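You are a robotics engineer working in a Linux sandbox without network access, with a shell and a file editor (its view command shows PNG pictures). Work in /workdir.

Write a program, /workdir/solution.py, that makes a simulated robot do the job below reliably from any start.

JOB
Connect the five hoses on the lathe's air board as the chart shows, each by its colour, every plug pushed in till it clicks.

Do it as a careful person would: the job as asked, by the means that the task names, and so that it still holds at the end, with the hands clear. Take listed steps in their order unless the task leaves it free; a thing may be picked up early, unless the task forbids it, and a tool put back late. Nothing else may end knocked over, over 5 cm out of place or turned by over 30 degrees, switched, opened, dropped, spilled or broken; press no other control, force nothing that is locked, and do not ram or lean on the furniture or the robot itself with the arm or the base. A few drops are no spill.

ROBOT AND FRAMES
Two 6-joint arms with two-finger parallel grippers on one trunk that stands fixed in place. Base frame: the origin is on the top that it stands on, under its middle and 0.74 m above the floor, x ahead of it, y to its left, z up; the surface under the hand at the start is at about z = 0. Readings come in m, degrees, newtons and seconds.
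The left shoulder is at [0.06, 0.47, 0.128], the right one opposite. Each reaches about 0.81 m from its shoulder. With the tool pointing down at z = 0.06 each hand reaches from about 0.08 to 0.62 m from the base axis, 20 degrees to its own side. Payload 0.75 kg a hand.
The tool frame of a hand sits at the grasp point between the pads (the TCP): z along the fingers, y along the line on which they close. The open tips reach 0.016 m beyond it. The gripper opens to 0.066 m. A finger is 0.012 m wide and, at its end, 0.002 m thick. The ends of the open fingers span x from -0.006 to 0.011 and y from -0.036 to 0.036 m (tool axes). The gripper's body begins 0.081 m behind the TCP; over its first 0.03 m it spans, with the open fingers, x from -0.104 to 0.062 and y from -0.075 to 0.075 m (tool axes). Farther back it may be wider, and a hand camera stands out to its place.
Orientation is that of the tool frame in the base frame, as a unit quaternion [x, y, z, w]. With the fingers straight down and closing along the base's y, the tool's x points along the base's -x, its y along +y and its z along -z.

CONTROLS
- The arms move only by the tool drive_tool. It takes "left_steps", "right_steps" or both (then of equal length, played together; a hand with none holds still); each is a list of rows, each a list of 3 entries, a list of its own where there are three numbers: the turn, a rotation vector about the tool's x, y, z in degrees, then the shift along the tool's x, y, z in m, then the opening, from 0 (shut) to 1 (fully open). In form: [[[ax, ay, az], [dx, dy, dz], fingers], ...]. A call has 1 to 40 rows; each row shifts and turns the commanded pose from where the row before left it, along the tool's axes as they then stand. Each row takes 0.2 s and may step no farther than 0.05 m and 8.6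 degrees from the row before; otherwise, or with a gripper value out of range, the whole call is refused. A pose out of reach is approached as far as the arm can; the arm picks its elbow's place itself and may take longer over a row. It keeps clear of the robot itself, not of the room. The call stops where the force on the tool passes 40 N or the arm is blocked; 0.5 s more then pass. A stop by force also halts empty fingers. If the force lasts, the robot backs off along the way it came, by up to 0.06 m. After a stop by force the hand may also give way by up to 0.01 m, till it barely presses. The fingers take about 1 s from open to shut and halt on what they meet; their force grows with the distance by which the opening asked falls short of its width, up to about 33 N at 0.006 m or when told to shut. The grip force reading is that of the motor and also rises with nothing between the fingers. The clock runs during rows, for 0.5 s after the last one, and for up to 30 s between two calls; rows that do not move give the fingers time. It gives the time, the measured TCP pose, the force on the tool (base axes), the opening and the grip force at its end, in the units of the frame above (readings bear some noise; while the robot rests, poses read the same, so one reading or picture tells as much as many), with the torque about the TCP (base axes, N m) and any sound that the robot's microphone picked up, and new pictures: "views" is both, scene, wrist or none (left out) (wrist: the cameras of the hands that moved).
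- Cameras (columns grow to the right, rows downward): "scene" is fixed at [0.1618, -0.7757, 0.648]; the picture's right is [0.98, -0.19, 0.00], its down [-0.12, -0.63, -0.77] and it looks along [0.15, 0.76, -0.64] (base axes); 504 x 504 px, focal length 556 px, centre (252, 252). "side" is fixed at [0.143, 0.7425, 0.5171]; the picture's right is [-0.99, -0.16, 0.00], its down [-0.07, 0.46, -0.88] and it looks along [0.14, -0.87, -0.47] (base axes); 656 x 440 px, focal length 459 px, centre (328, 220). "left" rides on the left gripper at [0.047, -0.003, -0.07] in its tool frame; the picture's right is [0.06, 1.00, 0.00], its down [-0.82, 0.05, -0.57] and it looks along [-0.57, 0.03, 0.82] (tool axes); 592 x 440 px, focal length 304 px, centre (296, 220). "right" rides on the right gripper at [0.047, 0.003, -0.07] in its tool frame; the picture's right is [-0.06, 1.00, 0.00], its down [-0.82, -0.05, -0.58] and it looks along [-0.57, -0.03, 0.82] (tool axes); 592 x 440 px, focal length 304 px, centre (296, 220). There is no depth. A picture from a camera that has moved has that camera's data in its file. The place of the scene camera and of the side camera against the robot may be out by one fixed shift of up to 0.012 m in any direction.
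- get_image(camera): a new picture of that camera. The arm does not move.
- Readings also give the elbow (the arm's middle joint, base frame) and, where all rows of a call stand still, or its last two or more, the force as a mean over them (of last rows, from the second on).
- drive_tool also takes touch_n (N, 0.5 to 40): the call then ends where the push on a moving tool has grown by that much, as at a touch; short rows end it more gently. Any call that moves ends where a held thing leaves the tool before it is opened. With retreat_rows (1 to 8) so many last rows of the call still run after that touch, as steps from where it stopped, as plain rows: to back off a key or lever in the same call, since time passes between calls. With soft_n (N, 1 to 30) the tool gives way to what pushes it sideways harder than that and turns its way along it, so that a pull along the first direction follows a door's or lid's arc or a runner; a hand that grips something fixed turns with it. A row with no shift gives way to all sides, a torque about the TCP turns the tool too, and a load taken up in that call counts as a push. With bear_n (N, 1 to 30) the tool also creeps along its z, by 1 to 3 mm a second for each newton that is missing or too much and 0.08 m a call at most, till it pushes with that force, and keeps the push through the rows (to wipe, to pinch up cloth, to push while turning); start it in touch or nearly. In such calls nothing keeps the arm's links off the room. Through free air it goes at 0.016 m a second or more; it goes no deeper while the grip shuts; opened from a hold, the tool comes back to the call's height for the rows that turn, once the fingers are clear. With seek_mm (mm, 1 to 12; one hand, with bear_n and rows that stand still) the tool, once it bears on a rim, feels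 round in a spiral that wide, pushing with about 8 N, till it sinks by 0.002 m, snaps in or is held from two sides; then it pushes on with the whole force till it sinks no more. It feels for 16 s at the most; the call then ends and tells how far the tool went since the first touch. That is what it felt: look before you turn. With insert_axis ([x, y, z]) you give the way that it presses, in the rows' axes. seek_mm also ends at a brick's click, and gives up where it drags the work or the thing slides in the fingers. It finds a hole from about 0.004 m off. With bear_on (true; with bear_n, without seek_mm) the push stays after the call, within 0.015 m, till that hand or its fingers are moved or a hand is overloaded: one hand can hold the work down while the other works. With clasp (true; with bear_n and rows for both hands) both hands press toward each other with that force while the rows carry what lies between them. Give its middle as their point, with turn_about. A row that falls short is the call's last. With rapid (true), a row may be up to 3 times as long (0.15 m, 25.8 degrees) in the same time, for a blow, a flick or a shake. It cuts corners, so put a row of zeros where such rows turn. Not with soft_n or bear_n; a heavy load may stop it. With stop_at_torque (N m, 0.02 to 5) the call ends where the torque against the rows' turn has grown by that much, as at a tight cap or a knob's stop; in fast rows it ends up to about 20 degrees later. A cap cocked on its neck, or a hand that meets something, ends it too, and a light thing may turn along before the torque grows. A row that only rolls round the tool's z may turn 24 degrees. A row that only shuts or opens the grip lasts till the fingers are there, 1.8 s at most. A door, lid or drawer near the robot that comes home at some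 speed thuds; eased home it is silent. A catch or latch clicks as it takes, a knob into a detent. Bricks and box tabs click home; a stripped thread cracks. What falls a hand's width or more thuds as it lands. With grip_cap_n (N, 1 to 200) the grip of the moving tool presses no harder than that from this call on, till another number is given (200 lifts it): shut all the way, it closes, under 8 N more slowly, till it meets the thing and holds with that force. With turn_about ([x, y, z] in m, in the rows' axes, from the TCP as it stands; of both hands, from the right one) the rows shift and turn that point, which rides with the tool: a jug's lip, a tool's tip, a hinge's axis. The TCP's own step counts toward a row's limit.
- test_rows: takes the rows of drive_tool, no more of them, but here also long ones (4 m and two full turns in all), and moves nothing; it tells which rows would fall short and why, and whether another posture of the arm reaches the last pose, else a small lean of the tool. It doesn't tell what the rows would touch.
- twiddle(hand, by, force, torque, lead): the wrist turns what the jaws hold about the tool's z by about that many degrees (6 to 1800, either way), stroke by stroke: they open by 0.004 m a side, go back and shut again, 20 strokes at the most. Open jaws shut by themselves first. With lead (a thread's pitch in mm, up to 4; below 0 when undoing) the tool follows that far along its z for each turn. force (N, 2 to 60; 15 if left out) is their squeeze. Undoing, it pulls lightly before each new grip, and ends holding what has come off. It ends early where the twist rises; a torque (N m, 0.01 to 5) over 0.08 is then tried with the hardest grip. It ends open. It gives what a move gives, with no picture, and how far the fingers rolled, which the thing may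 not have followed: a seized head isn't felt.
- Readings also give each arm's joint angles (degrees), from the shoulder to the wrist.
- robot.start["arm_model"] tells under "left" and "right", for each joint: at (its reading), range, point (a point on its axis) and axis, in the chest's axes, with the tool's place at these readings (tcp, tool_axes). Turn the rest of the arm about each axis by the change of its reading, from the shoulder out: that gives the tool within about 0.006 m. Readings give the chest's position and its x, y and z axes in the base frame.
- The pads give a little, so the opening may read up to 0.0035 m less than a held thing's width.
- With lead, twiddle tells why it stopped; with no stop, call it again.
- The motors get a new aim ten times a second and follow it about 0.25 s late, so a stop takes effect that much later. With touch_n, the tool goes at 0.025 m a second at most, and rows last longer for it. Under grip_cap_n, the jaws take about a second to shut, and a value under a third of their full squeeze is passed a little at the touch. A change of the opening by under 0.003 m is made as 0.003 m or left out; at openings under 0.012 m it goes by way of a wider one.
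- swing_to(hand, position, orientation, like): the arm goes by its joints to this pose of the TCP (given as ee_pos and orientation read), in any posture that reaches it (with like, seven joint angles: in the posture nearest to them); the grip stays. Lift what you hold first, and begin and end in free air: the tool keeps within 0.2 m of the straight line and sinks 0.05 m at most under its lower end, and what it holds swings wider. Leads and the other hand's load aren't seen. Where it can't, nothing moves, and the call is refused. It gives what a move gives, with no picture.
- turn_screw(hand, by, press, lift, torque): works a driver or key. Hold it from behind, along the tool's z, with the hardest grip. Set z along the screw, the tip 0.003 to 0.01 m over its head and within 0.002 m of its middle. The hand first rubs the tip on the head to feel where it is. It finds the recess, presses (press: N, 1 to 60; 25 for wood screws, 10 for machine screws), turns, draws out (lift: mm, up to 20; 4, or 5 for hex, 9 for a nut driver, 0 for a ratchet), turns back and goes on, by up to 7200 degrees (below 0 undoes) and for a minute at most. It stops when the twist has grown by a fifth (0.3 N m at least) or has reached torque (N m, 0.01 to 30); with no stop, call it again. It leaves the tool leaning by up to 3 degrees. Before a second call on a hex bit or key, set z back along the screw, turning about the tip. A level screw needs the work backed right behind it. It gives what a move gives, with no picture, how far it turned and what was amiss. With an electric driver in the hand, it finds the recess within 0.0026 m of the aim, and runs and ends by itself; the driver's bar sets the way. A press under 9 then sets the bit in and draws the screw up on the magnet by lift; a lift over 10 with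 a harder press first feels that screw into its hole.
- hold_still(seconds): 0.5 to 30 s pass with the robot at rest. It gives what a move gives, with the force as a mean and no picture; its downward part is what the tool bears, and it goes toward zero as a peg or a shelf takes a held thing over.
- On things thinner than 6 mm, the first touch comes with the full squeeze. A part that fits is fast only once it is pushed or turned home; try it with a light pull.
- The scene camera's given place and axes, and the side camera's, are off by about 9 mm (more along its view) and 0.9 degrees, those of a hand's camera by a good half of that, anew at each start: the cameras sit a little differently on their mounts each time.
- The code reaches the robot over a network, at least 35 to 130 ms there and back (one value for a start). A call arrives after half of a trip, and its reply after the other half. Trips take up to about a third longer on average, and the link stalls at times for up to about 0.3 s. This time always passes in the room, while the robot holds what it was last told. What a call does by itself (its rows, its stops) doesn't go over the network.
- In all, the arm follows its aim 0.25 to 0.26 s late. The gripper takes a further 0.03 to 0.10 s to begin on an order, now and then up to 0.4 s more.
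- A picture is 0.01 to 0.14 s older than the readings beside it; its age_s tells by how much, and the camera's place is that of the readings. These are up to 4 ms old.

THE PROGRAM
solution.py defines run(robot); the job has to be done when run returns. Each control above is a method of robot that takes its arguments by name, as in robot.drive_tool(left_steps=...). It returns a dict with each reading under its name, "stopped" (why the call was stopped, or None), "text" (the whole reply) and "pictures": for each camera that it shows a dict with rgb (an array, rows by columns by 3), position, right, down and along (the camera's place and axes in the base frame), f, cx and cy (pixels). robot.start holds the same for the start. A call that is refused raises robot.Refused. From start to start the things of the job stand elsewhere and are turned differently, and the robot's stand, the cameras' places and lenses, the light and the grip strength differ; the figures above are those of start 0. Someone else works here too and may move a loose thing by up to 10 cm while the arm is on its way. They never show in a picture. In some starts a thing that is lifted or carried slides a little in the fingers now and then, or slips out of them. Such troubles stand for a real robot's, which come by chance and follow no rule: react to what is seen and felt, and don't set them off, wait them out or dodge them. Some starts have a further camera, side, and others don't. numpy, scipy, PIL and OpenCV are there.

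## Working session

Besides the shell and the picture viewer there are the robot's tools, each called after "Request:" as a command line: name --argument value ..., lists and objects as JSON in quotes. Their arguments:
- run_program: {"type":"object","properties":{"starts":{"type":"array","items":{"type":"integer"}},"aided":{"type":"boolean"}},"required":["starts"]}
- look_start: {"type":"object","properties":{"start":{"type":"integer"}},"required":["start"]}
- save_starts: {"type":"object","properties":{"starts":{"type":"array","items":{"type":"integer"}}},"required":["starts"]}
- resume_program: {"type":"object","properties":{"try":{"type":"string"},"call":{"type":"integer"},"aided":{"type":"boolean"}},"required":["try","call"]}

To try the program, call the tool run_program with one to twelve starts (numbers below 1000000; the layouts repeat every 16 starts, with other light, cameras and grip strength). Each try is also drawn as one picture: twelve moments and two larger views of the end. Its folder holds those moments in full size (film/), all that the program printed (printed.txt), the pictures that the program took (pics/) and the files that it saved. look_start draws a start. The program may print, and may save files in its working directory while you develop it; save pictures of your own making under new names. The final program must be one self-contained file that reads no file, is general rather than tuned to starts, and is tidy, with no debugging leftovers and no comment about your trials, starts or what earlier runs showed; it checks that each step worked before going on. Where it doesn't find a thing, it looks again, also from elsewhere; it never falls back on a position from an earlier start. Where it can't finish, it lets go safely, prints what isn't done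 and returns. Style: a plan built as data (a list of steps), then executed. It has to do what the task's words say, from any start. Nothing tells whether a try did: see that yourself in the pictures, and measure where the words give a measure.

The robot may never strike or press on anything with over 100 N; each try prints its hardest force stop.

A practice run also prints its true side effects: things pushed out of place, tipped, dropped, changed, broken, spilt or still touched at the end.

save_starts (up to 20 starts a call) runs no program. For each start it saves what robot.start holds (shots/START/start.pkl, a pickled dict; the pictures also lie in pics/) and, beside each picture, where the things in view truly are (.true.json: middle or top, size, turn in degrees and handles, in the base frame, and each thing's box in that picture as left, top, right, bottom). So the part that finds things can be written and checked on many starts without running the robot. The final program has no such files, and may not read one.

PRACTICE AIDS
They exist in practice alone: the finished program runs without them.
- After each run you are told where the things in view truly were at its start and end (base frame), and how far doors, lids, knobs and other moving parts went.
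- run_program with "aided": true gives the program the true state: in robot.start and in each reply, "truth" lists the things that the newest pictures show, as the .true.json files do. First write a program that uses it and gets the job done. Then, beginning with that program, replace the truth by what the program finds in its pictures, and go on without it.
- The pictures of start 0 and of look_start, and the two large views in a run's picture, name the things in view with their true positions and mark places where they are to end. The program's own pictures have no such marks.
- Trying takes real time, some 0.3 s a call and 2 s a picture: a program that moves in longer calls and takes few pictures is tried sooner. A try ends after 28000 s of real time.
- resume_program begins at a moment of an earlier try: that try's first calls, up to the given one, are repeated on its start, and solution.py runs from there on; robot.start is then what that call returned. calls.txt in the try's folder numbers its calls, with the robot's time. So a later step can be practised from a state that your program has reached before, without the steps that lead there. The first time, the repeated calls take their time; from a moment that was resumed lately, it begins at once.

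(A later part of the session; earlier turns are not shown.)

```bash
cd /workdir && cat src/e_cal.py src/f_bench.py src/g_plan.py
```

```text
# ---------------------------------------------------------------- calibration

PORT_POINTS = {name: np.array([0, y, PORT_Z]) for name, y in PORT_Y.items()}


def nudge(step):
    return make_pose(step[:3], turn(step[3:]))


class Calibration:
    """A Kalman filter over the board's pose and, for each arm, its joints' and its camera's errors.

    The last six entries are the error of the one picture that is being taken in.
    """

    BOARD, PICTURE = slice(0, 3), slice(27, 33)
    PICTURE_SPREAD = np.array([0.0006] * 3 + [0.25 * DEG] * 3)

    def __init__(self, arms, pictures):
        arm_spread = [*np.array([0.7, 1.0, 1.0, 2.5, 2.5, 2.5]) * DEG, 0.005, 0.005, 0.005, *[0.6 * DEG] * 3]
        self.state = np.zeros(33)
        self.covariance = np.diag(np.r_[0.05, 0.03, 2 * DEG, arm_spread, arm_spread, self.PICTURE_SPREAD] ** 2)
        self.first = {arm: 3 + 12 * i for i, arm in enumerate(arms)}
        self.mounts = {arm: np.linalg.inv(arm.pose) @ camera_pose(pictures[arm.name]) for arm in arms}

    def board(self, state=None):
        x, y, yaw = (self.state if state is None else state)[self.BOARD]
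        return make_pose([x, y, 0], turn(Z * yaw))

    def port(self, name):
        return apply(self.board(), PORT_POINTS[name])

    def own(self, arm, state=None):
        """An arm's joint errors and its camera's error."""
        return (self.state if state is None else state)[self.first[arm]:][:12].reshape(2, 6)

    def mount(self, arm, state=None):
        return self.mounts[arm] @ nudge(self.own(arm, state)[1])

    def tool(self, arm, state=None):
        """Where the tool truly is."""
        return arm.forward(arm.joints(arm.pose) + self.own(arm, state)[0])

    def reading(self, arm, pose):
        """What the arm reads when its tool is truly at a pose."""
        return arm.forward(arm.joints(pose) - self.own(arm)[0])

    def tool_in_picture(self, arm, state=None):
        return self.tool(arm, state) @ nudge((self.state if state is None else state)[self.PICTURE])

    def camera(self, arm, state=None):
        return self.tool_in_picture(arm, state) @ self.mount(arm, state)

    def new_picture(self):
        self.state[self.PICTURE] = 0
        self.covariance[self.PICTURE] = self.covariance[:, self.PICTURE] = 0
        self.covariance[self.PICTURE, self.PICTURE] = np.diag(self.PICTURE_SPREAD ** 2)

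    @staticmethod
    def linearised(predict, state):
        value = predict(state).ravel()
        return value, np.array([predict(state + 1e-5 * e).ravel() - value for e in np.eye(len(state))]).T / 1e-5

    def update(self, predict, pixels, noise):
        state, noise = self.state, np.diag(np.repeat(noise, 2) ** 2)
        for _ in range(3):
            value, slope = self.linearised(predict, state)
            gain = np.linalg.solve(slope @ self.covariance @ slope.T + noise, slope @ self.covariance).T
            state = self.state + gain @ (np.ravel(pixels) - value + slope @ (state - self.state))
        self.state = state
        self.covariance = self.covariance - gain @ slope @ self.covariance
        self.covariance = (self.covariance + self.covariance.T) / 2

    def take_fingertips(self, arm, views):
        tips = np.array([[FINGERTIP_EDGE, side * (arm.gap / 2 + 0.001), FINGERTIP] for side in (-1, 1)])
        self.update(lambda state: views[0].project(tips, self.mount(arm, state)), fingertip_pixels(views), [1, 1])

    def take_ports(self, arm, view, found, needed, plugged):
        """Match hexagons to ports, take in the largest set that agrees, and return those ports' names."""
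        if len(found) < needed:
            return []
        names = np.array(list(PORT_POINTS))
        noise = np.array([0.4 + 12 * max(0, 0.88 - match) for match, _ in found])
        ports = np.array(list(PORT_POINTS.values()))
        pixels = view.project(apply(self.board(), [point for _, point in found]))

        def predict(state):
            return view.project(apply(self.board(state), ports), self.camera(arm, state))

        value, slope = self.linearised(predict, self.state)
        value, spread = value.reshape(-1, 2), slope @ self.covariance @ slope.T

        def cost(pairs):
            rows = [2 * port + i for _, port in pairs for i in (0, 1)]
            miss = np.ravel([pixels[hexagon] - value[port] for hexagon, port in pairs])
            scatter = np.diag([noise[hexagon] ** 2 for hexagon, _ in pairs for _ in (0, 1)])
            return miss @ np.linalg.solve(spread[np.ix_(rows, rows)] + scatter, miss) - 20 * len(pairs)

        ahead = (apply(self.board(), ports) - view.eye) @ view.pose[:3, 2] > 0.04
        showing = np.flatnonzero(ahead & ~np.isin(names, list(plugged)))
        likely = [pair for pair in itertools.product(range(len(found)), showing) if cost([pair]) < 0]
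        best = []
        for seed in likely:
            pairs = [seed]
            while True:
                grown = min((pairs + [pair] for pair in likely if all(pair[0] != h and pair[1] != p for h, p in pairs)),
                            key=cost, default=pairs)
                if cost(grown) >= cost(pairs):
                    break
                pairs = grown
            best = min(best, pairs, key=cost) if best else pairs
        if len(best) < needed:
            return []
        hexagon, port = np.array(best).T
        self.update(lambda state: predict(state)[port], pixels[hexagon], noise[hexagon])
        view.pose = self.camera(arm)
        return list(names[port])


# ---------------------------------------------------------------- the bench

# Upright parts of the robot: x, y, radius, height.
POSTS = [(0.0, 0.0, 0.05, 1.0)] + [(0.06, y, radius, height) for y in (-0.47, 0.47)
                                   for radius, height in ((0.11, 0.025), (0.075, 0.2))]
# The board's blocks, the fittings on them and the chart, as two corners in the board's frame.
BLOCKS = np.array([[[-0.002, -0.33, 0], [0.2, 0.33, 0.091]],
                   [[0.005, -0.33, 0], [0.2, 0.33, 0.14]],
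                   [[0.11, -0.4, 0], [0.4, 0.4, 0.5]]])


def gripper_points(opening):
    """Points on the gripper's outline, in the tool frame."""
    half = opening / 2
    corners = [(-0.004, 0.008, half + 0.002, 0.016), (-0.012, 0.016, half + 0.014, -0.015),
               (-0.018, 0.022, half + 0.020, -0.035), (-0.024, 0.028, half + 0.028, -0.058),
               (-0.020, 0.025, 0.077, -0.072), (-0.020, 0.025, 0.077, -0.105), (0.040, 0.062, 0.012, -0.075),
               (-0.104, -0.075, 0.022, -0.085), (-0.125, -0.075, 0.022, -0.125), (-0.035, 0.035, 0.035, -0.16)]
    return np.array([(x, side * y, z) for low, high, y, z in corners for x in (low, high) for side in (-1, 1)])


class Bench:
    """What lies on the bench and what stands on it, as seen in some views."""

    CELL = 0.0025
    GRID = np.dstack(np.meshgrid(np.arange(-0.06, 0.6, CELL), np.arange(-0.6, 0.6, CELL), HOSE_RADIUS))

    def __init__(self, board, plugged):
        self.board = board
        self.seats = np.array([apply(board, PORT_POINTS[name] - X * back)
                               for name in plugged for back in (0.015, 0.035, 0.055)]).reshape(-1, 3)
        self.plugs = []
        self.hoses = {colour: np.empty((0, 3)) for colour in CHART}

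    def clearance(self, points):
        """Each point's distance from the board, the plugs in it and the robot's posts."""
        local = apply(np.linalg.inv(self.board), points)
        distances = [np.max(np.maximum(low - local, local - high), axis=-1) for low, high in BLOCKS]
        distances += [np.maximum(np.hypot(points[..., 0] - x, points[..., 1] - y) - radius, points[..., 2] - height)
                      for x, y, radius, height in POSTS]
        return np.min(distances, axis=0)

    def fits(self, pose, opening):
        points = apply(pose, gripper_points(opening))
        seats = np.linalg.norm(points[:, None] - self.seats, axis=2).min(initial=1)
        return self.clearance(points).min() > 0.004 and seats > 0.016 and points[4:, 2].min() > 0.008

    def is_free(self, view, points):
        """Whether points of the bench are near enough to be seen well and not on the board or the robot."""
        return (self.clearance(points) > 0.001) & (points[..., 0] > -0.06) \
            & (points[..., 0] < self.board[0, 3] + 0.07) & (np.linalg.norm(points - view.eye, axis=-1) < 0.55)

    def take_in(self, view):
        free = self.is_free(view, self.GRID)
        for colour in CHART:
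            cells = ndimage.binary_opening(view.sample(view.likeness[colour], self.GRID) > 0.55, np.ones((2, 2)))
            cells &= ~ndimage.maximum_filter(ndimage.minimum_filter(cells, 13), 21)
            self.hoses[colour] = np.concatenate([self.hoses[colour], self.GRID[cells & free]])
        allowed = self.is_free(view, view.on_level(SLEEVE_RADIUS)[0])
        seats = unit(self.seats - view.eye)
        for colour in CHART:
            self.plugs += [plug for plug in lying_plugs(view, colour, allowed)
                           if np.all(seats @ unit(plug.centre - view.eye) < np.cos(3 * DEG))]
        self.plugs.sort(key=lambda plug: -plug.match)
        self.plugs = [plug for i, plug in enumerate(self.plugs) if not any(
            better.colour == plug.colour and np.linalg.norm(better.centre - plug.centre) < 0.04
            for better in self.plugs[:i])]

    def loose(self, colour):
        return [plug for plug in self.plugs if plug.colour == colour][:2]

    def room(self, plug, reach=0.011):
        """How far from a plug's axis the nearest other thing lies, within `reach` of its middle."""
        room = 0.03
        for colour, points in self.hoses.items():
            along, across, _ = np.abs((points - plug.centre) @ plug.frame).T
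            itself = across < (0.016 if colour == plug.colour else 0.008 * (colour == "yellow") * (along > 0.007))
            near = np.sort(across[(along < reach) & ~itself])
            room = min([room, *near[3:4]])
        return room


# ---------------------------------------------------------------- choosing what to do

HELD_AT = np.array([0.0, 0.0, 0.012])  # where the sleeve is held, in the tool frame
TILTS = np.array([20, 12, 28, 35]) * DEG
LEANS = np.array([0, 10, -10, 20, -20, 28, -28]) * DEG
LOOK_DISTANCE = 0.032  # from a plug's tip to its port when both are looked at
TETHER = HOSE_LENGTH - 0.03
MIN_ROOM = 0.012  # from a plug's axis to the nearest hose, for a finger to fit between
LOOP_REACH = 0.19  # how far a connected hose stands out from the board
COLOUR_OF = {port: colour for colour, ports in CHART.items() for port in ports}


@dataclass(eq=False)
class Task:
    """One plug, the arm that takes it, how it is held and where it goes."""
    arm: Arm
    plug: Plug
    port: str
    tilt: float = TILTS[0]
    lean: float = 0.0
    port_lean: float = 0.0
    opening: float = 0.03
    cost: float = 0.0
    held: Plug = None  # the plug in the tool frame


def grasp_pose(plug, tilt, lean):
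    rotation = attitude(plug.yaw, tilt, lean)
    return make_pose(plug.centre - 0.002 * plug.axis - rotation @ HELD_AT, rotation)


def as_grasped(colour, tilt):
    axis = attitude(0, tilt).T @ X
    return Plug(colour, HELD_AT + 0.002 * axis, axis)


def port_pose(board, port, held, lean, distance):
    """The tool pose that has a held plug on a port's axis, its tip at a distance from the face."""
    rotation = attitude(0, TILTS[0], lean)
    rotation = turn_onto(rotation @ held.axis, X) @ rotation
    return board @ make_pose(PORT_POINTS[port] - distance * X - rotation @ held.tip, rotation)


def other_port(port):
    return next(name for name in CHART[COLOUR_OF[port]] if name != port)


def strain(arm, poses):
    """A cost for working near the limits of an arm; infinite beyond them."""
    margin = min(arm.margin(pose) for pose in poses)
    return np.inf if margin < 3 * DEG else ramp(margin, 20 * DEG, 0) ** 2


def grasp_cost(bench, arm, plug, tilt, lean, opening):
    pose = grasp_pose(plug, tilt, lean)
    if not bench.fits(pose, opening):
        return np.inf
    return strain(arm, [pose, shifted(pose, 0.09 * Z)]) + (lean / (20 * DEG)) ** 2 + abs(tilt - TILTS[0]) / (25 * DEG)


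def port_cost(bench, arm, port, tilt, lean):
    seated, before = (port_pose(bench.board, port, as_grasped("", tilt), lean, distance)
                      for distance in (-SEAT_DEPTH, LOOK_DISTANCE))
    return strain(arm, [seated, shifted(before, 0.06 * Z)]) + 0.5 * (lean / (20 * DEG)) ** 2


def best_task(bench, arms, plug, port, second_end, opening, failures):
    """The easiest way to take a plug to a port, or None."""
    tasks = []
    for arm, tilt in itertools.product(arms, TILTS):
        at_port, port_lean = min((port_cost(bench, arm, port, tilt, lean), lean) for lean in LEANS[:5])
        if at_port == np.inf:
            continue
        at_plug, lean = min((grasp_cost(bench, arm, plug, tilt, lean, opening), lean) for lean in LEANS)
        if at_plug == np.inf:
            continue
        seated = port_pose(bench.board, port, as_grasped("", tilt), port_lean, 0)
        swing = arm.angles(seated)[0] - arm.angles(grasp_pose(plug, tilt, lean))[0]
        if second_end:
            bend = plug.yaw % (2 * np.pi) + swing
            awkward = 2.5 * ((bend < np.pi) != (PORT_Y[port] > PORT_Y[other_port(port)]))
        else:
            awkward = 3 * ramp(abs(swing), 120 * DEG, 270 * DEG)
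        failed = sum(arm is old.arm and np.linalg.norm(old.plug.centre - plug.centre) < 0.02
                     and old.plug.colour == plug.colour for old in failures)
        tasks.append(Task(arm, plug, port, tilt, lean, port_lean, opening, at_port + at_plug + awkward + 2 * failed))
    return min(tasks, key=lambda task: task.cost, default=None)


def trailing_cost(bench, arms, plug, port):
    """How hard the hose's other end is likely to be once this one is in its port."""
    others = [other for other in bench.loose(plug.colour) if other is not plug]
    end = others[0] if others else Plug(plug.colour, plug.centre - (HOSE_LENGTH + 0.04) * plug.axis, -plug.axis)
    anchor = apply(bench.board, [-0.06, PORT_Y[port], SLEEVE_RADIUS])
    distance = np.linalg.norm(end.centre - anchor)
    if distance > TETHER:
        way = unit(end.centre - anchor)
        end = Plug(end.colour, anchor + TETHER * way, way)
    task = best_task(bench, arms, end, other_port(port), True, 0.024, [])
    return 1.5 * ramp(distance, 0.25, 0.1) + (min(task.cost, 4) if task else 4)


def covering_cost(bench, colour, plugged):
    """A cost for the loose plugs that would lie under the loops once this hose is connected."""
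    looped = [ports for name, ports in CHART.items() if name == colour or plugged.issuperset(ports)]
    cost = 0
    for other in CHART.keys() - {colour}:
        places = [apply(np.linalg.inv(bench.board), plug.centre) for plug in bench.loose(other)]
        cost += sum(x > -LOOP_REACH and any(PORT_Y[right] - 0.04 < y < PORT_Y[left] + 0.04 for left, right in looped)
                    for x, y, _ in places) ** 2
    return cost


def opening_for(room):
    return np.clip(2 * room - 0.008, 0.021, 0.032)


def choose_task(bench, arms, plugged, failures):
    """The best plug to connect next, or None if no plug can be taken as it lies."""
    tasks = []
    for port in PORT_Y.keys() - plugged:
        second_end = other_port(port) in plugged
        for plug in bench.loose(COLOUR_OF[port]):
            room = bench.room(plug)
            if room < MIN_ROOM:
                continue
            task = best_task(bench, arms, plug, port, second_end, opening_for(room), failures)
            if task:
                task.cost += 1.5 * ramp(room, 0.022, MIN_ROOM) + 1.5 * (bench.room(plug, 0.035) < SLEEVE_RADIUS) \
                    + 3 * ramp(plug.match, 0.58, GOOD_MATCH)
                from_board = bench.board[0, 3] - np.mean([end.centre[0] for end in bench.loose(plug.colour)])
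                task.cost += -2 if second_end else trailing_cost(bench, arms, plug, port) \
                    + 12 * min(from_board, LOOP_REACH) + 1.2 * covering_cost(bench, plug.colour, plugged)
                tasks.append(task)
    return min(tasks, key=lambda task: (task.cost, task.port), default=None)
```

```bash
cd /workdir && cat src/h_job.py; cat build.py devrun.py ed.py rep.py
```

```text
# ---------------------------------------------------------------- doing it

TRAVEL_HEIGHT = 0.21


def log(*words):
    pass


class Job:
    """The steps of the job, and what is known so far."""

    def __init__(self, robot):
        self.drive = Drive(robot)
        self.arms = self.drive.arms
        self.calibration = Calibration(self.arms, self.drive.pictures)
        self.gains = {}
        self.plugged = set()
        self.failures = []
        self.bench = None

    @property
    def board(self):
        return self.calibration.board()

    def tool(self, arm):
        return self.calibration.tool(arm)

    def move(self, routes, **options):
        """Take arms through true poses ({arm: poses})."""
        trouble = self.drive.move({arm: [self.calibration.reading(arm, pose) for pose in poses]
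                                   for arm, poses in routes.items()}, **options)
        if trouble and options.get("free", True):
            raise Setback(f"the arm stopped short: {trouble}")
        return trouble

    def view(self, arm, needed=1):
        """The hand camera's latest picture; the open ports in it refine the calibration."""
        self.calibration.new_picture()
        view = View(self.drive.pictures[arm.name], self.calibration.camera(arm), self.gains[arm])
        found = hexagons(view, self.board, PORT_Z * Z, (0.35, 0.02 if needed == 1 else 0.06), 0.0008)
        ports = self.calibration.take_ports(arm, view, found, needed, self.plugged)
        return view, ports

    def above(self, arm):
        """A pose straight above the tool from which it can travel."""
        tool = self.tool(arm)
        return next((pose for pose in (shifted(tool, max(0, height - tool[2, 3]) * Z)
                                       for height in np.arange(TRAVEL_HEIGHT, 0.1, -0.02))
                     if arm.margin(pose) > 0), shifted(tool, 0.05 * Z))

    def parked(self, arm):
        return make_pose([0.25, 0.42 * arm.side, 0.25], attitude(0, 0))

    def station(self, arm, x, y, z, tilt):
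        return make_pose([x, y * arm.side - 0.035, z], attitude(0, tilt * DEG))

    def find_board(self):
        """Balance the cameras' colours, find the fingertips in them, and find the board."""
        looks = []
        for station in ((0.17, 0.235, 0.22, -25), (0.17, 0.15, 0.22, -5), (0.17, 0.235, 0.22, 8)):
            self.move({arm: [self.station(arm, *station)] for arm in self.arms})
            looks.append({arm: (self.drive.pictures[arm.name], arm.pose) for arm in self.arms})
        for arm in self.arms:
            pictures = [look[arm][0] for look in looks]
            self.gains[arm] = bench_gain([View(picture, camera_pose(picture)) for picture in pictures])
            views = [View(picture, camera_pose(picture), self.gains[arm]) for picture in pictures]
            self.calibration.take_fingertips(arm, views)
        views = [View(picture, camera_pose(picture), self.gains[arm])
                 for look in looks[1:] for arm, (picture, _) in look.items()]

        def evidence(x):
            return sum(match - 0.7 for view in views
                       for match, _ in hexagons(view, make_pose(x * X, np.eye(3)), PORT_Z * Z, (0.45, 0.06), 0.0015))

        self.calibration.state[:2] = max(np.arange(0.26, 0.58, 0.02), key=evidence), -0.05
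        unsure = set(self.arms)
        for y, tilt in ((0.235, 8), (0.15, 8), (0.2, 18), (0.28, 0)):
            self.move({arm: [self.station(arm, self.board[0, 3] - 0.26, y, 0.2, tilt)] for arm in self.arms})
            unsure -= {arm for arm in self.arms[::-1] if self.view(arm, 4 if arm in unsure else 1)[1]}
            if not unsure and y < 0.2:
                return
        if unsure:
            raise Setback("the board was not found")

    def survey(self, thorough=False):
        """Look over the bench with both hands; a thorough survey also looks from other places."""
        face = self.board[0, 3]
        stations = [(face - 0.17, 0.235, 0.22, 16), (face - 0.17, 0.235, 0.25, -8), (face - 0.15, 0.235, 0.25, -34)]
        if thorough:
            stations += [(face - 0.15, 0.15, 0.2, -20), (face - 0.1, 0.15, 0.2, 0), (face - 0.1, 0.36, 0.2, 0),
                         (face - 0.1, 0.36, 0.22, -25)]
        views = []
        for station in stations:
            for arm in self.arms:
                arm.opening = MAX_GAP
            self.move({arm: [self.above(arm)] * bool(self.tool(arm)[2, 3] < 0.18) + [self.station(arm, *station)]
                       for arm in self.arms})
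            views += [self.view(arm)[0] for arm in self.arms]
        self.bench = Bench(self.board, self.plugged)
        for view in views:
            self.bench.take_in(view)

    def approach(self, task):
        """Come down over the plug in steps, finding it anew at each."""
        arm = task.arm
        idle = next(other for other in self.arms if other is not arm)
        arm.opening = 0.045
        for attempt in range(3):
            hover = shifted(grasp_pose(task.plug, task.tilt, task.lean), 0.085 * Z)
            steep = shifted(grasp_pose(task.plug, task.tilt - 18 * DEG, task.lean), 0.085 * Z)
            if arm.margin(steep) > 0 and self.bench.fits(steep, arm.opening):
                hover = steep
            lifted = shifted(hover, 0.06 * Z)
            route = [lifted] * bool(attempt == 0 and arm.margin(lifted) > 0) + [hover]
            self.move({arm: route, **({idle: [self.parked(idle)]} if attempt == 0 else {})})
            near = Bench(self.board, self.plugged)
            near.take_in(self.view(arm)[0])
            seen = min(near.loose(task.plug.colour), default=None,
                       key=lambda plug: np.linalg.norm(plug.tip - task.plug.tip))
            if seen is None or np.linalg.norm(seen.tip - task.plug.tip) > 0.025:
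                raise Setback(f"the {task.plug.colour} plug is no longer where it was seen")
            moved, task.plug = np.linalg.norm(seen.tip - task.plug.tip), seen
            log("hover", moved, seen.centre, seen.axis, seen.match, near.room(seen))
            if moved < 0.012:
                break
        room = near.room(task.plug)
        if room < MIN_ROOM - 0.002:
            raise Setback(f"a hose lies against the {task.plug.colour} plug")
        task.opening = arm.opening = min(opening_for(room), 0.032 - 0.02 * abs(task.lean))

    def grasp(self, task):
        arm = task.arm
        for _ in range(3):
            pose = grasp_pose(task.plug, task.tilt, task.lean)
            self.move({arm: [shifted(pose, 0.028 * Z)]}, stride=0.02)
            seen = refit_lying(self.view(arm)[0], task.plug)
            log("close", seen.centre, seen.axis, seen.match)
            if seen.match < 0.8 * GOOD_MATCH:
                raise Setback(f"the {task.plug.colour} plug is no longer under the hand")
            moved, task.plug = np.linalg.norm(seen.tip - task.plug.tip), seen
            if moved < 0.004:
                break
        pose = grasp_pose(task.plug, task.tilt, task.lean)
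        lowest = apply(pose, gripper_points(arm.opening))[:, 2].min()
        pose = shifted(pose, min(0, lowest + 0.0005) * pose[:3, 2])
        self.move({arm: [shifted(pose, 0.012 * Z), pose]}, stride=0.008, look=False, free=False)
        log("down", self.tool(arm)[:3, 3] - pose[:3, 3], arm.force)
        if self.drive.grip(arm, 0):
            self.drive.grip(arm, 0)
        if not 0.0115 < arm.gap < 0.016:
            raise Setback(f"the fingers did not close on the {task.plug.colour} sleeve")
        task.held = as_grasped(task.plug.colour, task.tilt)

    def look_at_held(self, task):
        """Find the plug in the fingers; returns the ports that show beside it."""
        arm = task.arm
        view, ports = self.view(arm)
        view.pose = self.calibration.mount(arm)
        for widen in (1, 2.5):
            spread = np.array([0.003 * widen, 0.0006, 0.002 * widen, 0, 3 * DEG * widen, 1.5 * DEG])
            across = np.cross(task.held.axis, Y)
            held = fit_plug(view, task.held, spread, np.array([task.held.axis, Y, across]).T, rounds=12, count=200)
            if held.match > GOOD_MATCH:
                break
        log("held", held.centre, held.axis, held.match, arm.gap, ports)
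        if arm.gap < 0.0115 or held.match < 0.7 * GOOD_MATCH:
            raise Setback(f"the {task.plug.colour} plug has slipped")
        task.held = held
        return ports

    def at_port(self, task, distance):
        return port_pose(self.board, task.port, task.held, task.port_lean, distance)

    def look_pose(self, task):
        """Before the port, so that the camera sees it between the fingers."""
        pose = self.at_port(task, LOOK_DISTANCE)
        return shifted(pose, pose[:3, 1] * 0.6 * self.calibration.mount(task.arm)[1, 3])

    def carry(self, task):
        arm = task.arm
        lifted = shifted(self.tool(arm), 0.075 * Z)
        back = min(0, self.board[0, 3] - 0.1 - lifted[0, 3])
        route = [shifted(lifted, -0.035 * Z), shifted(lifted, back * X)]
        self.move({arm: route + [shifted(self.at_port(task, 0.065), 0.04 * Z)]}, stride=0.03)
        self.look_at_held(task)

    def align(self, task):
        """Look at plug and port together until a further look changes nothing."""
        arm = task.arm
        for _ in range(5):
            if arm.margin(self.at_port(task, -SEAT_DEPTH)) < 0 or np.abs(task.held.centre - HELD_AT).max() > 0.014:
                raise Setback(f"the {task.plug.colour} plug sits badly in the fingers")
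            before = self.look_pose(task)
            self.move({arm: [before]}, stride=0.015)
            ports = self.look_at_held(task)
            after, tool = self.look_pose(task), self.tool(arm)
            off = np.linalg.norm(apply(after, task.held.tip) - apply(tool, task.held.tip))
            log("align", off, self.calibration.state[self.calibration.PICTURE])
            if task.port in ports and off < 0.003:
                return
        if task.port not in ports:
            raise Setback(f"port {task.port} cannot be seen")

    def tip_offset(self, task):
        """The held plug's tip, from the port, in the board's axes."""
        tip = apply(self.calibration.tool_in_picture(task.arm), task.held.tip)
        return apply(np.linalg.inv(self.board), tip) - PORT_POINTS[task.port]

    def insert(self, task):
        arm = task.arm
        for attempt in range(8):
            self.align(task)
            undo = np.linalg.inv(nudge(self.calibration.state[self.calibration.PICTURE]))
            for distance in (0.013, 0.007, 0.0035, 0.0028, 0.0025, 0.0025):
                self.move({arm: [self.at_port(task, distance) @ undo]}, stride=0.008, look=False, free=distance > 0.003)
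                log("near", self.tip_offset(task))
                if distance < 0.004 and np.linalg.norm(self.tip_offset(task)[1:]) < 0.0006:
                    break
            self.push(arm, self.at_port(task, 0) @ undo, [(force, 0) for force in (0, 4, 8, 12, 16, 19)])
            log("in", self.tip_offset(task), arm.force)
            if self.tip_offset(task)[0] < 0.0045:
                self.push(arm, self.at_port(task, 0) @ undo, [(17, side) for side in np.linspace(4, 9, 12)] + [(19, 0)])
                log("wiggled", self.tip_offset(task), arm.force)
            if self.tip_offset(task)[0] > 0.004:
                self.push(arm, self.at_port(task, -SEAT_DEPTH) @ undo, [(force, 0) for force in (18, 21, 23)])
                log("pushed", self.tip_offset(task), arm.force)
            self.drive.relax(arm, look=True)
            self.look_at_held(task)
            log("seen", self.tip_offset(task))
            if self.tip_offset(task)[0] > 0.003:
                return
            self.move({arm: [shifted(self.tool(arm), -0.015 * self.board[:3, 0])]}, stride=0.008, look=False, free=False)
        raise Setback(f"the {task.plug.colour} plug does not enter port {task.port}")

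    def push(self, arm, pose, forces):
        """Push towards the board, row by row with (force ahead, force sideways); the latter circles."""
        circling = [self.board[:3, :3] @ [ahead, side * np.cos(i), side * np.sin(i)]
                    for i, (ahead, side) in enumerate(forces)]
        trouble = self.drive.push(arm, self.calibration.reading(arm, pose), self.board[:3, 0], circling)
        if trouble:
            log("STOP", trouble)

    def release(self, task):
        self.drive.grip(task.arm, 0.028)
        task.held = None
        self.plugged.add(task.port)
        tool = self.tool(task.arm)
        self.move({task.arm: [shifted(tool, -0.03 * tool[:3, 2])]}, stride=0.015, look=False)

    def depth_in_port(self, task):
        """How deep the plug is in its port, seen from above; None if it is not there."""
        arm, port = task.arm, PORT_POINTS[task.port]
        arm.opening = MAX_GAP
        for back, tilt in ((0.04, 8), (0.06, 18), (0.03, 3)):
            pose = self.board @ make_pose(port + [-back, 0, 0.06], attitude(0, tilt * DEG, task.port_lean))
            self.move({arm: [pose]}, stride=0.025)
            view, _ = self.view(arm)
            found = hexagons(view, self.board, port, (0.005, 0.005), 0.0004, plugged=True)
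            if not found:
                continue
            board = self.board @ make_pose(found[0][1], np.eye(3))
            guess = Plug(COLOUR_OF[task.port], (SEAT_DEPTH - 0.002 - TIP) * X, X).moved(board)
            plug = fit_plug(view, guess, np.array([0.003, 0.0005, 0.0002, 0, 1 * DEG, 2 * DEG]), guess.frame, rounds=12)
            depth = apply(np.linalg.inv(board), plug.centre)[0] + TIP
            log("depth", task.port, depth, plug.match, found[0][0], found[0][1] - port)
            if plug.match > GOOD_MATCH:
                return depth
        return None

    def check(self, task):
        for force in (26, 30, 34, None):
            depth = self.depth_in_port(task)
            if depth is None:
                self.plugged.discard(task.port)
                raise Setback(f"port {task.port} is empty")
            if depth > SEAT_DEPTH - 0.001:
                return
            if force:
                self.press_home(task, depth, force)
        raise Setback(f"the plug in port {task.port} does not go home")

    def press_home(self, task, depth, force):
        """Close the fingers loosely behind the sleeve and push on its shoulder."""
        arm = task.arm
        held = as_grasped("", task.tilt)
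        held.centre = held.centre + 0.019 * held.axis - 0.004 * Z
        behind = port_pose(self.board, task.port, held, task.port_lean, 0.003 - depth)
        arm.opening = 0.026
        self.move({arm: [shifted(behind, -0.03 * behind[:3, 2])]}, stride=0.02, look=False)
        self.move({arm: [behind]}, stride=0.008, look=False, free=False)
        self.drive.grip(arm, 0.0095)
        self.push(arm, port_pose(self.board, task.port, held, task.port_lean, -SEAT_DEPTH),
                  [(part, 0) for part in np.linspace(0, force, 6)])
        self.drive.relax(arm)
        self.release(task)

    def let_go(self, task):
        """Lay down whatever the hand holds and lift the hand clear."""
        arm = task.arm
        if arm.opening < 0.01 and arm.gap > 0.003:
            tool = self.tool(arm)
            if tool[2, 3] > 0.035:
                over = shifted(tool, min(0, self.board[0, 3] - 0.15 - tool[0, 3]) * X)
                self.move({arm: [over, shifted(over, (0.024 - over[2, 3]) * Z)]}, stride=0.02, look=False, free=False)
        self.drive.grip(arm, max(arm.opening, 0.028))
        self.move({arm: [shifted(self.tool(arm), 0.05 * Z)]}, stride=0.02, look=False, free=False)
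        task.held = None

    def withdraw(self):
        self.move({arm: [self.above(arm), self.parked(arm)] for arm in self.arms}, look=False, free=False)


def run(robot):
    job = Job(robot)
    job.find_board()
    for _ in range(22):
        if len(job.plugged) == len(PORT_Y):
            break
        job.survey()
        task = choose_task(job.bench, job.arms, job.plugged, job.failures)
        if task is None:
            job.survey(True)
            task = choose_task(job.bench, job.arms, job.plugged, job.failures)
        log("bench", [(p.colour, p.centre, round(p.yaw / DEG), p.match, job.bench.room(p)) for p in job.bench.plugs])
        if task is None:
            break
        log("task", task.arm.name, task.port, task.plug.centre, task.tilt / DEG, task.lean / DEG, task.port_lean / DEG, task.cost)
        try:
            for step in (job.approach, job.grasp, job.carry, job.insert, job.release, job.check):
                step(task)
        except Setback as setback:
            log("SETBACK", setback)
            job.failures.append(task)
            job.let_go(task)
    job.withdraw()
    log("left", PORT_Y.keys() - job.plugged)
import glob,sys
def source(parts=None):
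    return ''.join(open(f).read() for f in sorted(glob.glob('/workdir/src/?_*.py')) if parts is None or f.split('/')[-1][0] in parts)
def load(parts=None):
    import types
    m=types.ModuleType('hose');sys.modules['hose']=m
    for f in sorted(glob.glob('/workdir/src/?_*.py')):
        if parts is None or f.split('/')[-1][0] in parts: exec(compile(open(f).read(),f,'exec'),m.__dict__)
    return m
class Recorder:
    """wraps the robot, keeps every call and reply"""
    def __init__(s,robot,replay=()):
        s.robot=robot;s.log=[];s.replay=list(replay)
        s.start=s.replay.pop(0)[2] if s.replay else robot.start
        s.Refused=getattr(robot,'Refused',RuntimeError); s.log.append(('start',{},s.start))
    def __getattr__(s,name):
        def call(**k):
            if s.replay: n,_,r=s.replay.pop(0); assert n==name,(n,name)
            else: r=getattr(s.robot,name)(**k)
            s.log.append((name,k,r));return r
        return call
    def save(s):
        import pickle;pickle.dump(s.log,open('log.pkl','wb'))
"""dev wrapper: runs the src parts with logging and a recorder"""
import build,numpy as np,traceback,pickle,cv2,os
def fmt(w):
    if isinstance(w,np.ndarray) and w.dtype.kind=='f':
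        return '('+' '.join('%.1f'%x for x in (w*1000 if np.abs(w).max()<=1.001 else w))+')'
    if isinstance(w,(float,np.floating)): return '%.4f'%w if abs(w)<.1 else '%.2f'%w
    if isinstance(w,(list,tuple,set)): return '['+' '.join(map(fmt,w))+']'
    return str(w)
class Rec(build.Recorder):
    def save(s):
        out=[]
        for n,k,r in s.log:
            r=dict(r);r.pop('text',None)
            r['pictures']={c:{**p,'rgb':cv2.imencode('.png',p['rgb'])[1]} for c,p in r.get('pictures',{}).items() if c in('left','right')}
            out.append((n,k,r))
        pickle.dump(out,open('log.pkl','wb'))
def readlog(f):
    L=pickle.load(open(f,'rb'))
    for n,k,r in L:
        for p in r.get('pictures',{}).values():
            if p['rgb'].ndim<3: p['rgb']=cv2.imdecode(p['rgb'],1)
    return L
def go(robot,replay=(),main=None):
    H=build.load();R=Rec(robot,replay);out=open('o.txt','w')
    open('src.py','w').write(build.source())
    def log(*w):
        print(len(R.log)-1,*map(fmt,w),file=out,flush=True)
    H.log=log
    try: (main or (lambda H,R:H.run(R)))(H,R)
    except Exception: traceback.print_exc(file=out);out.flush();raise
    finally: R.save()
def sub(f,*pairs):
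    s=open('/workdir/src/'+f).read()
    for a,b in zip(pairs[::2],pairs[1::2]):
        assert s.count(a)==1,(f,s.count(a),a);s=s.replace(a,b)
    open('/workdir/src/'+f,'w').write(s)
def between(f,a,b,new):
    s=open('/workdir/src/'+f).read();i=s.index(a);j=s.index(b,i) if b else len(s)
    open('/workdir/src/'+f,'w').write(s[:i]+new+s[j:])
"""summary of runs: python3 rep.py 015"""
import sys,glob,re,os
for d in sorted(x for a in sys.argv[1:] for x in glob.glob(f'/workdir/runs/{a}*')):
    if not os.path.exists(d+'/o.txt'): continue
    T=open(d+'/o.txt').read().split('\n');o=[]
    for l in T:
        w=l.split()
        if len(w)<2: continue
        if w[1]=='task': o.append(f'|{w[0]}:{w[2][0]}{w[3]}'+(f'/{float(w[8]):.0f}' if float(w[8]) else '')+' ')
        elif w[1]=='in': o.append('i')
        elif w[1]=='wiggled': o.append('w')
        elif w[1]=='pushed': o.append('P')
        elif w[1]=='depth': o.append(' %.1f '%(float(w[3])*1000))
        elif w[1]=='SETBACK': o.append(' !'+' '.join(w[2:])+' ')
        elif w[1] in('STOP',): o.append('S')
        elif w[1] in('left','drag','verify'): o.append('|'+l[:70]+' ')
        elif not w[0].isdigit(): o.append('\n'+l)
    print(d.split('/')[-1],''.join(o))
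```

```bash
cd /workdir && ls runs | tail -8 && python3 rep.py 015 && ls runs/015*start0* 2>/dev/null | head -30; ls runs/015* | head -40; cat mont.py; nproc
```

```text
012_start2
012_start20
013_start0
014_start0
015_start0
015_start1
015_start14
015_start2
015_start0 |8:rGAUGE  !the yellow plug is no longer where it was seen |14:rOPEN iwP 7.7 |34:rB iP 6.9 |54:rCLOSE iP 7.7 |73:rA iwP 7.5 |95:lOUT iwP 8.2 |115:lSUPPLY iP 8.4 |133:lGAUGE iP 8.4 |151:lTEST/10 iwP 7.8 |179 left [P VALVE] 
015_start1 |8:lOUT iP 8.5 |26:lTEST iwiwiwP 8.2 |70:lGAUGE/-10 iP 7.6 |88:rP/-28  !the white plug is no longer where it was seen |94:rCLOSE iP 7.6 |112:rB/-10 iwP 6.0  7.2 |139:rOPEN iwP 7.4 |161:rP  !the white plug has slipped |173:lVALVE iP 7.1 |195:rA iwP 8.4 |217:rP  !the white plug has slipped |229:lP iSP 8.3 |255 left [SUPPLY] 
015_start14 |8:lOUT iwiwiwiwP 8.1 |58:lSUPPLY iP 8.5 |79:lGAUGE/28  !the arm stopped short: left hand out of reach, approached as far as the arm can |85:rGAUGE/28 iP 7.0 |103:lTEST/10 iwiP 7.9 |133:lVALVE/-10  !the arm stopped short: stopped in row 19 (left hand): the force on the tool passed its limit at 40 N (the readings are from after the stop); the commanded pose is now the measured one |145:rA iP 8.7 |166:rCLOSE/-10 iwiwiwiwiwiwiwiw !the red plug does not enter port CLOSE |249:rCLOSE iwiwiwiwiwiwiwP 8.2 |324:rP/10 iwP 8.2 |347:rVALVE iwiP 8.1 |374:rOPEN/10 iwiwP 7.6 |404:rB iwP 7.5 |421 left [] 
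015_start2 |8:lGAUGE/10 iP 3.8  7.6 |34:lTEST/-10 iP 7.9 |55:rP/10  !the white plug has slipped |67:rA iP 8.2 |86:rCLOSE iP 8.6 |108:lP iP 8.6 |129:lOUT/-10 iwiP 8.7 |168 left [OPEN VALVE SUPPLY B] 
calls.txt
film
film.png
log.pkl
o.txt
pics
printed.txt
solution.py
src.py
runs/015_start0:
calls.txt
film
film.png
log.pkl
o.txt
pics
printed.txt
solution.py
src.py

runs/015_start1:
calls.txt
film
film.png
log.pkl
o.txt
pics
printed.txt
solution.py
src.py

runs/015_start14:
calls.txt
film
film.png
log.pkl
o.txt
pics
printed.txt
solution.py
src.py

runs/015_start2:
calls.txt
film
film.png
log.pkl
o.txt
pics
import sys,cv2,numpy as np
def mont(files,out,cols=3,scale=1.0,flip=True):
    ims=[]
    for f in files:
        im=cv2.imread(f) if isinstance(f,str) else f
        if isinstance(f,str) and flip and ('_left' in f or '_right' in f): im=np.ascontiguousarray(im[::-1,::-1])
        im=cv2.resize(im,None,fx=scale,fy=scale,interpolation=cv2.INTER_AREA if scale<1 else cv2.INTER_CUBIC)
        if isinstance(f,str): cv2.putText(im,f.split('/')[-1][:-4],(4,16),0,.5,(255,0,255),1)
        ims.append(im)
    w=max(i.shape[1] for i in ims);h=max(i.shape[0] for i in ims)
    cols=min(cols,len(ims))
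    M=np.zeros((h*((len(ims)+cols-1)//cols),w*cols,3),np.uint8)
    for k,i in enumerate(ims): M[(k//cols)*h:(k//cols)*h+i.shape[0],(k%cols)*w:(k%cols)*w+i.shape[1]]=i
    cv2.imwrite(out,M)
if __name__=='__main__':
    mont(sys.argv[4:],sys.argv[1],int(sys.argv[2]),float(sys.argv[3]))
2
```

View /workdir/v/truth.png

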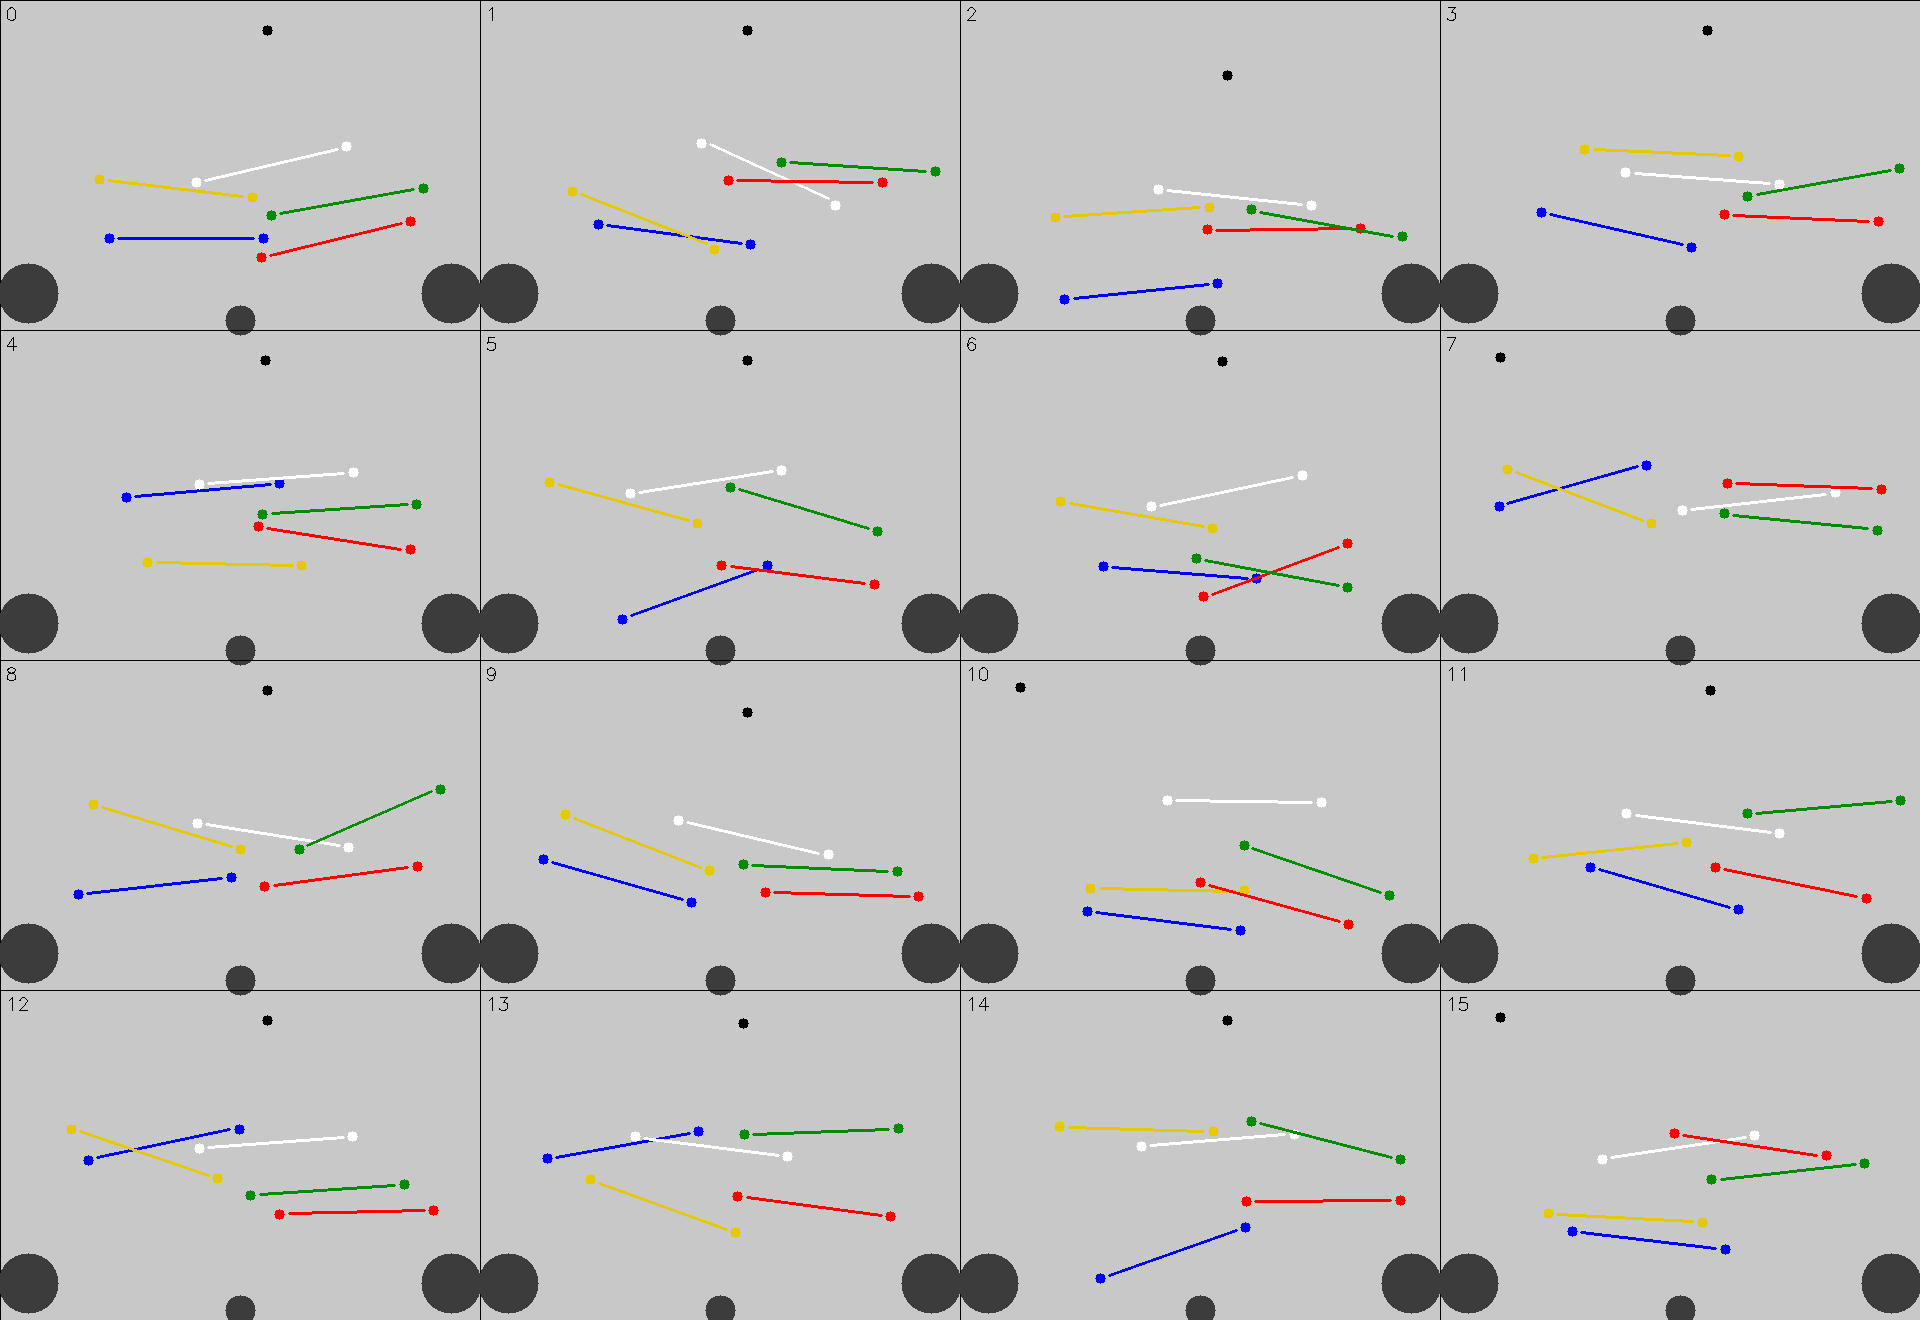

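```bash
cd /workdir && sed -n '/^161 /,/^174 /p' runs/015_start1/o.txt | cut -c1-220 | head -30; echo; grep -n -A9 "^55 task" runs/015_start2/o.txt | cut -c1-200; ls runs/015_start1/pics | sed -n '1,12p'; ls runs/015_start1/film; head -20 runs/015_start1/calls.txt | cut -c1-150
```

```text
161 bench [[white (368.6 38.4 7.0) 62 0.78 0.0300] [red (286.3 -58.7 7.9) 70 0.76 0.0093] [blue (282.1 -25.9 7.7) -98 0.71 0.0024] [white (224.5 -261.9 8.7) -104 0.69 0.0300]]
161 task right P (224.5 -261.9 8.7) 20.00 0.0000 0.0000 5.95
162 hover 0.0038 (223.1 -261.6 6.6) (-244.9 -969.2 24.8) 0.74 0.0300
163 close (222.7 -262.9 5.6) (-238.4 -970.6 33.4) 0.54
164 down (0.4 0.4 1.4) (2.0 2.2 5.3)
166 held (-0.1 -0.4 11.9) (-957.5 -9.3 288.2) 0.38 0.0134 [P]
167 held (1.0 -0.3 10.3) (-954.0 -6.5 299.6) 0.29 0.0134 [P]
167 SETBACK the white plug has slipped
173 bench [[white (356.1 88.5 7.7) 46 0.77 0.0300] [red (273.7 -62.1 7.9) 73 0.76 0.0111] [blue (272.1 -25.9 7.5) -104 0.76 0.0010] [white (269.7 -206.8 6.1) -75 0.68 0.0066]]
173 task left VALVE (356.1 88.5 7.7) 20.00 0.0000 -10.00 4.41
174 hover 0.0040 (354.9 89.0 9.5) (673.4 738.3 37.7) 0.77 0.0300

37:55 task right P (252.8 -241.7 8.1) 20.00 10.00 0.0000 11.30
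38-56 hover 0.0031 (252.4 -243.7 5.3) (-114.4 -992.4 44.2) 0.76 0.0300
39-57 close (252.3 -244.5 6.3) (-117.3 -991.2 61.0) 0.55
40-58 down (1.3 -0.7 2.1) (-1.2 1.0 12.3)
41-60 held (0.7 -0.2 12.3) (-949.2 -8.1 314.6) 0.30 0.0136 [CLOSE P]
42-61 held (0.7 -0.3 12.4) (-949.2 -9.2 314.7) 0.25 0.0136 [P]
43-61 SETBACK the white plug has slipped
44-67 bench [[red (203.4 -351.9 7.5) -90 0.76 0.0084] [red (197.8 -14.3 7.7) 88 0.76 0.0281] [white (86.2 -142.1 6.9) -116 0.74 0.0300] [blue (78.7 -35.8 7.8) -82 0.72 0.0300] [green (189.2 -445.5 6.9
45-67 task right A (197.8 -14.3 7.7) 20.00 0.0000 0.0000 4.23
46-68 hover 0.0017 (198.3 -14.9 8.4) (10.9 999.2 38.9) 0.69 0.0300
000_left.json
000_left.png
000_right.json
000_right.png
000_scene.json
000_scene.png
000_side.json
000_side.png
001_left.json
001_left.png
001_right.json
001_right.png
00_0s.png
01_30s.png
02_57s.png
03_79s.png
04_103s.png
05_132s.png
06_170s.png
07_213s.png
08_269s.png
09_319s.png
10_399s.png
11_494s.png
1 2.2 s drive_tool
2 3.6 s drive_tool
3 5.0 s drive_tool
4 7.3 s drive_tool
5 8.8 s drive_tool
6 10.5 s drive_tool
7 12.4 s drive_tool
8 14.1 s drive_tool
9 21.7 s drive_tool
10 23.5 s drive_tool
11 25.2 s drive_tool
12 26.2 s drive_tool
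13 30.4 s drive_tool
14 32.3 s drive_tool
15 33.8 s drive_tool
16 34.7 s drive_tool
17 35.7 s drive_tool
18 37.5 s drive_tool
19 38.7 s drive_tool
20 40.2 s drive_tool
```

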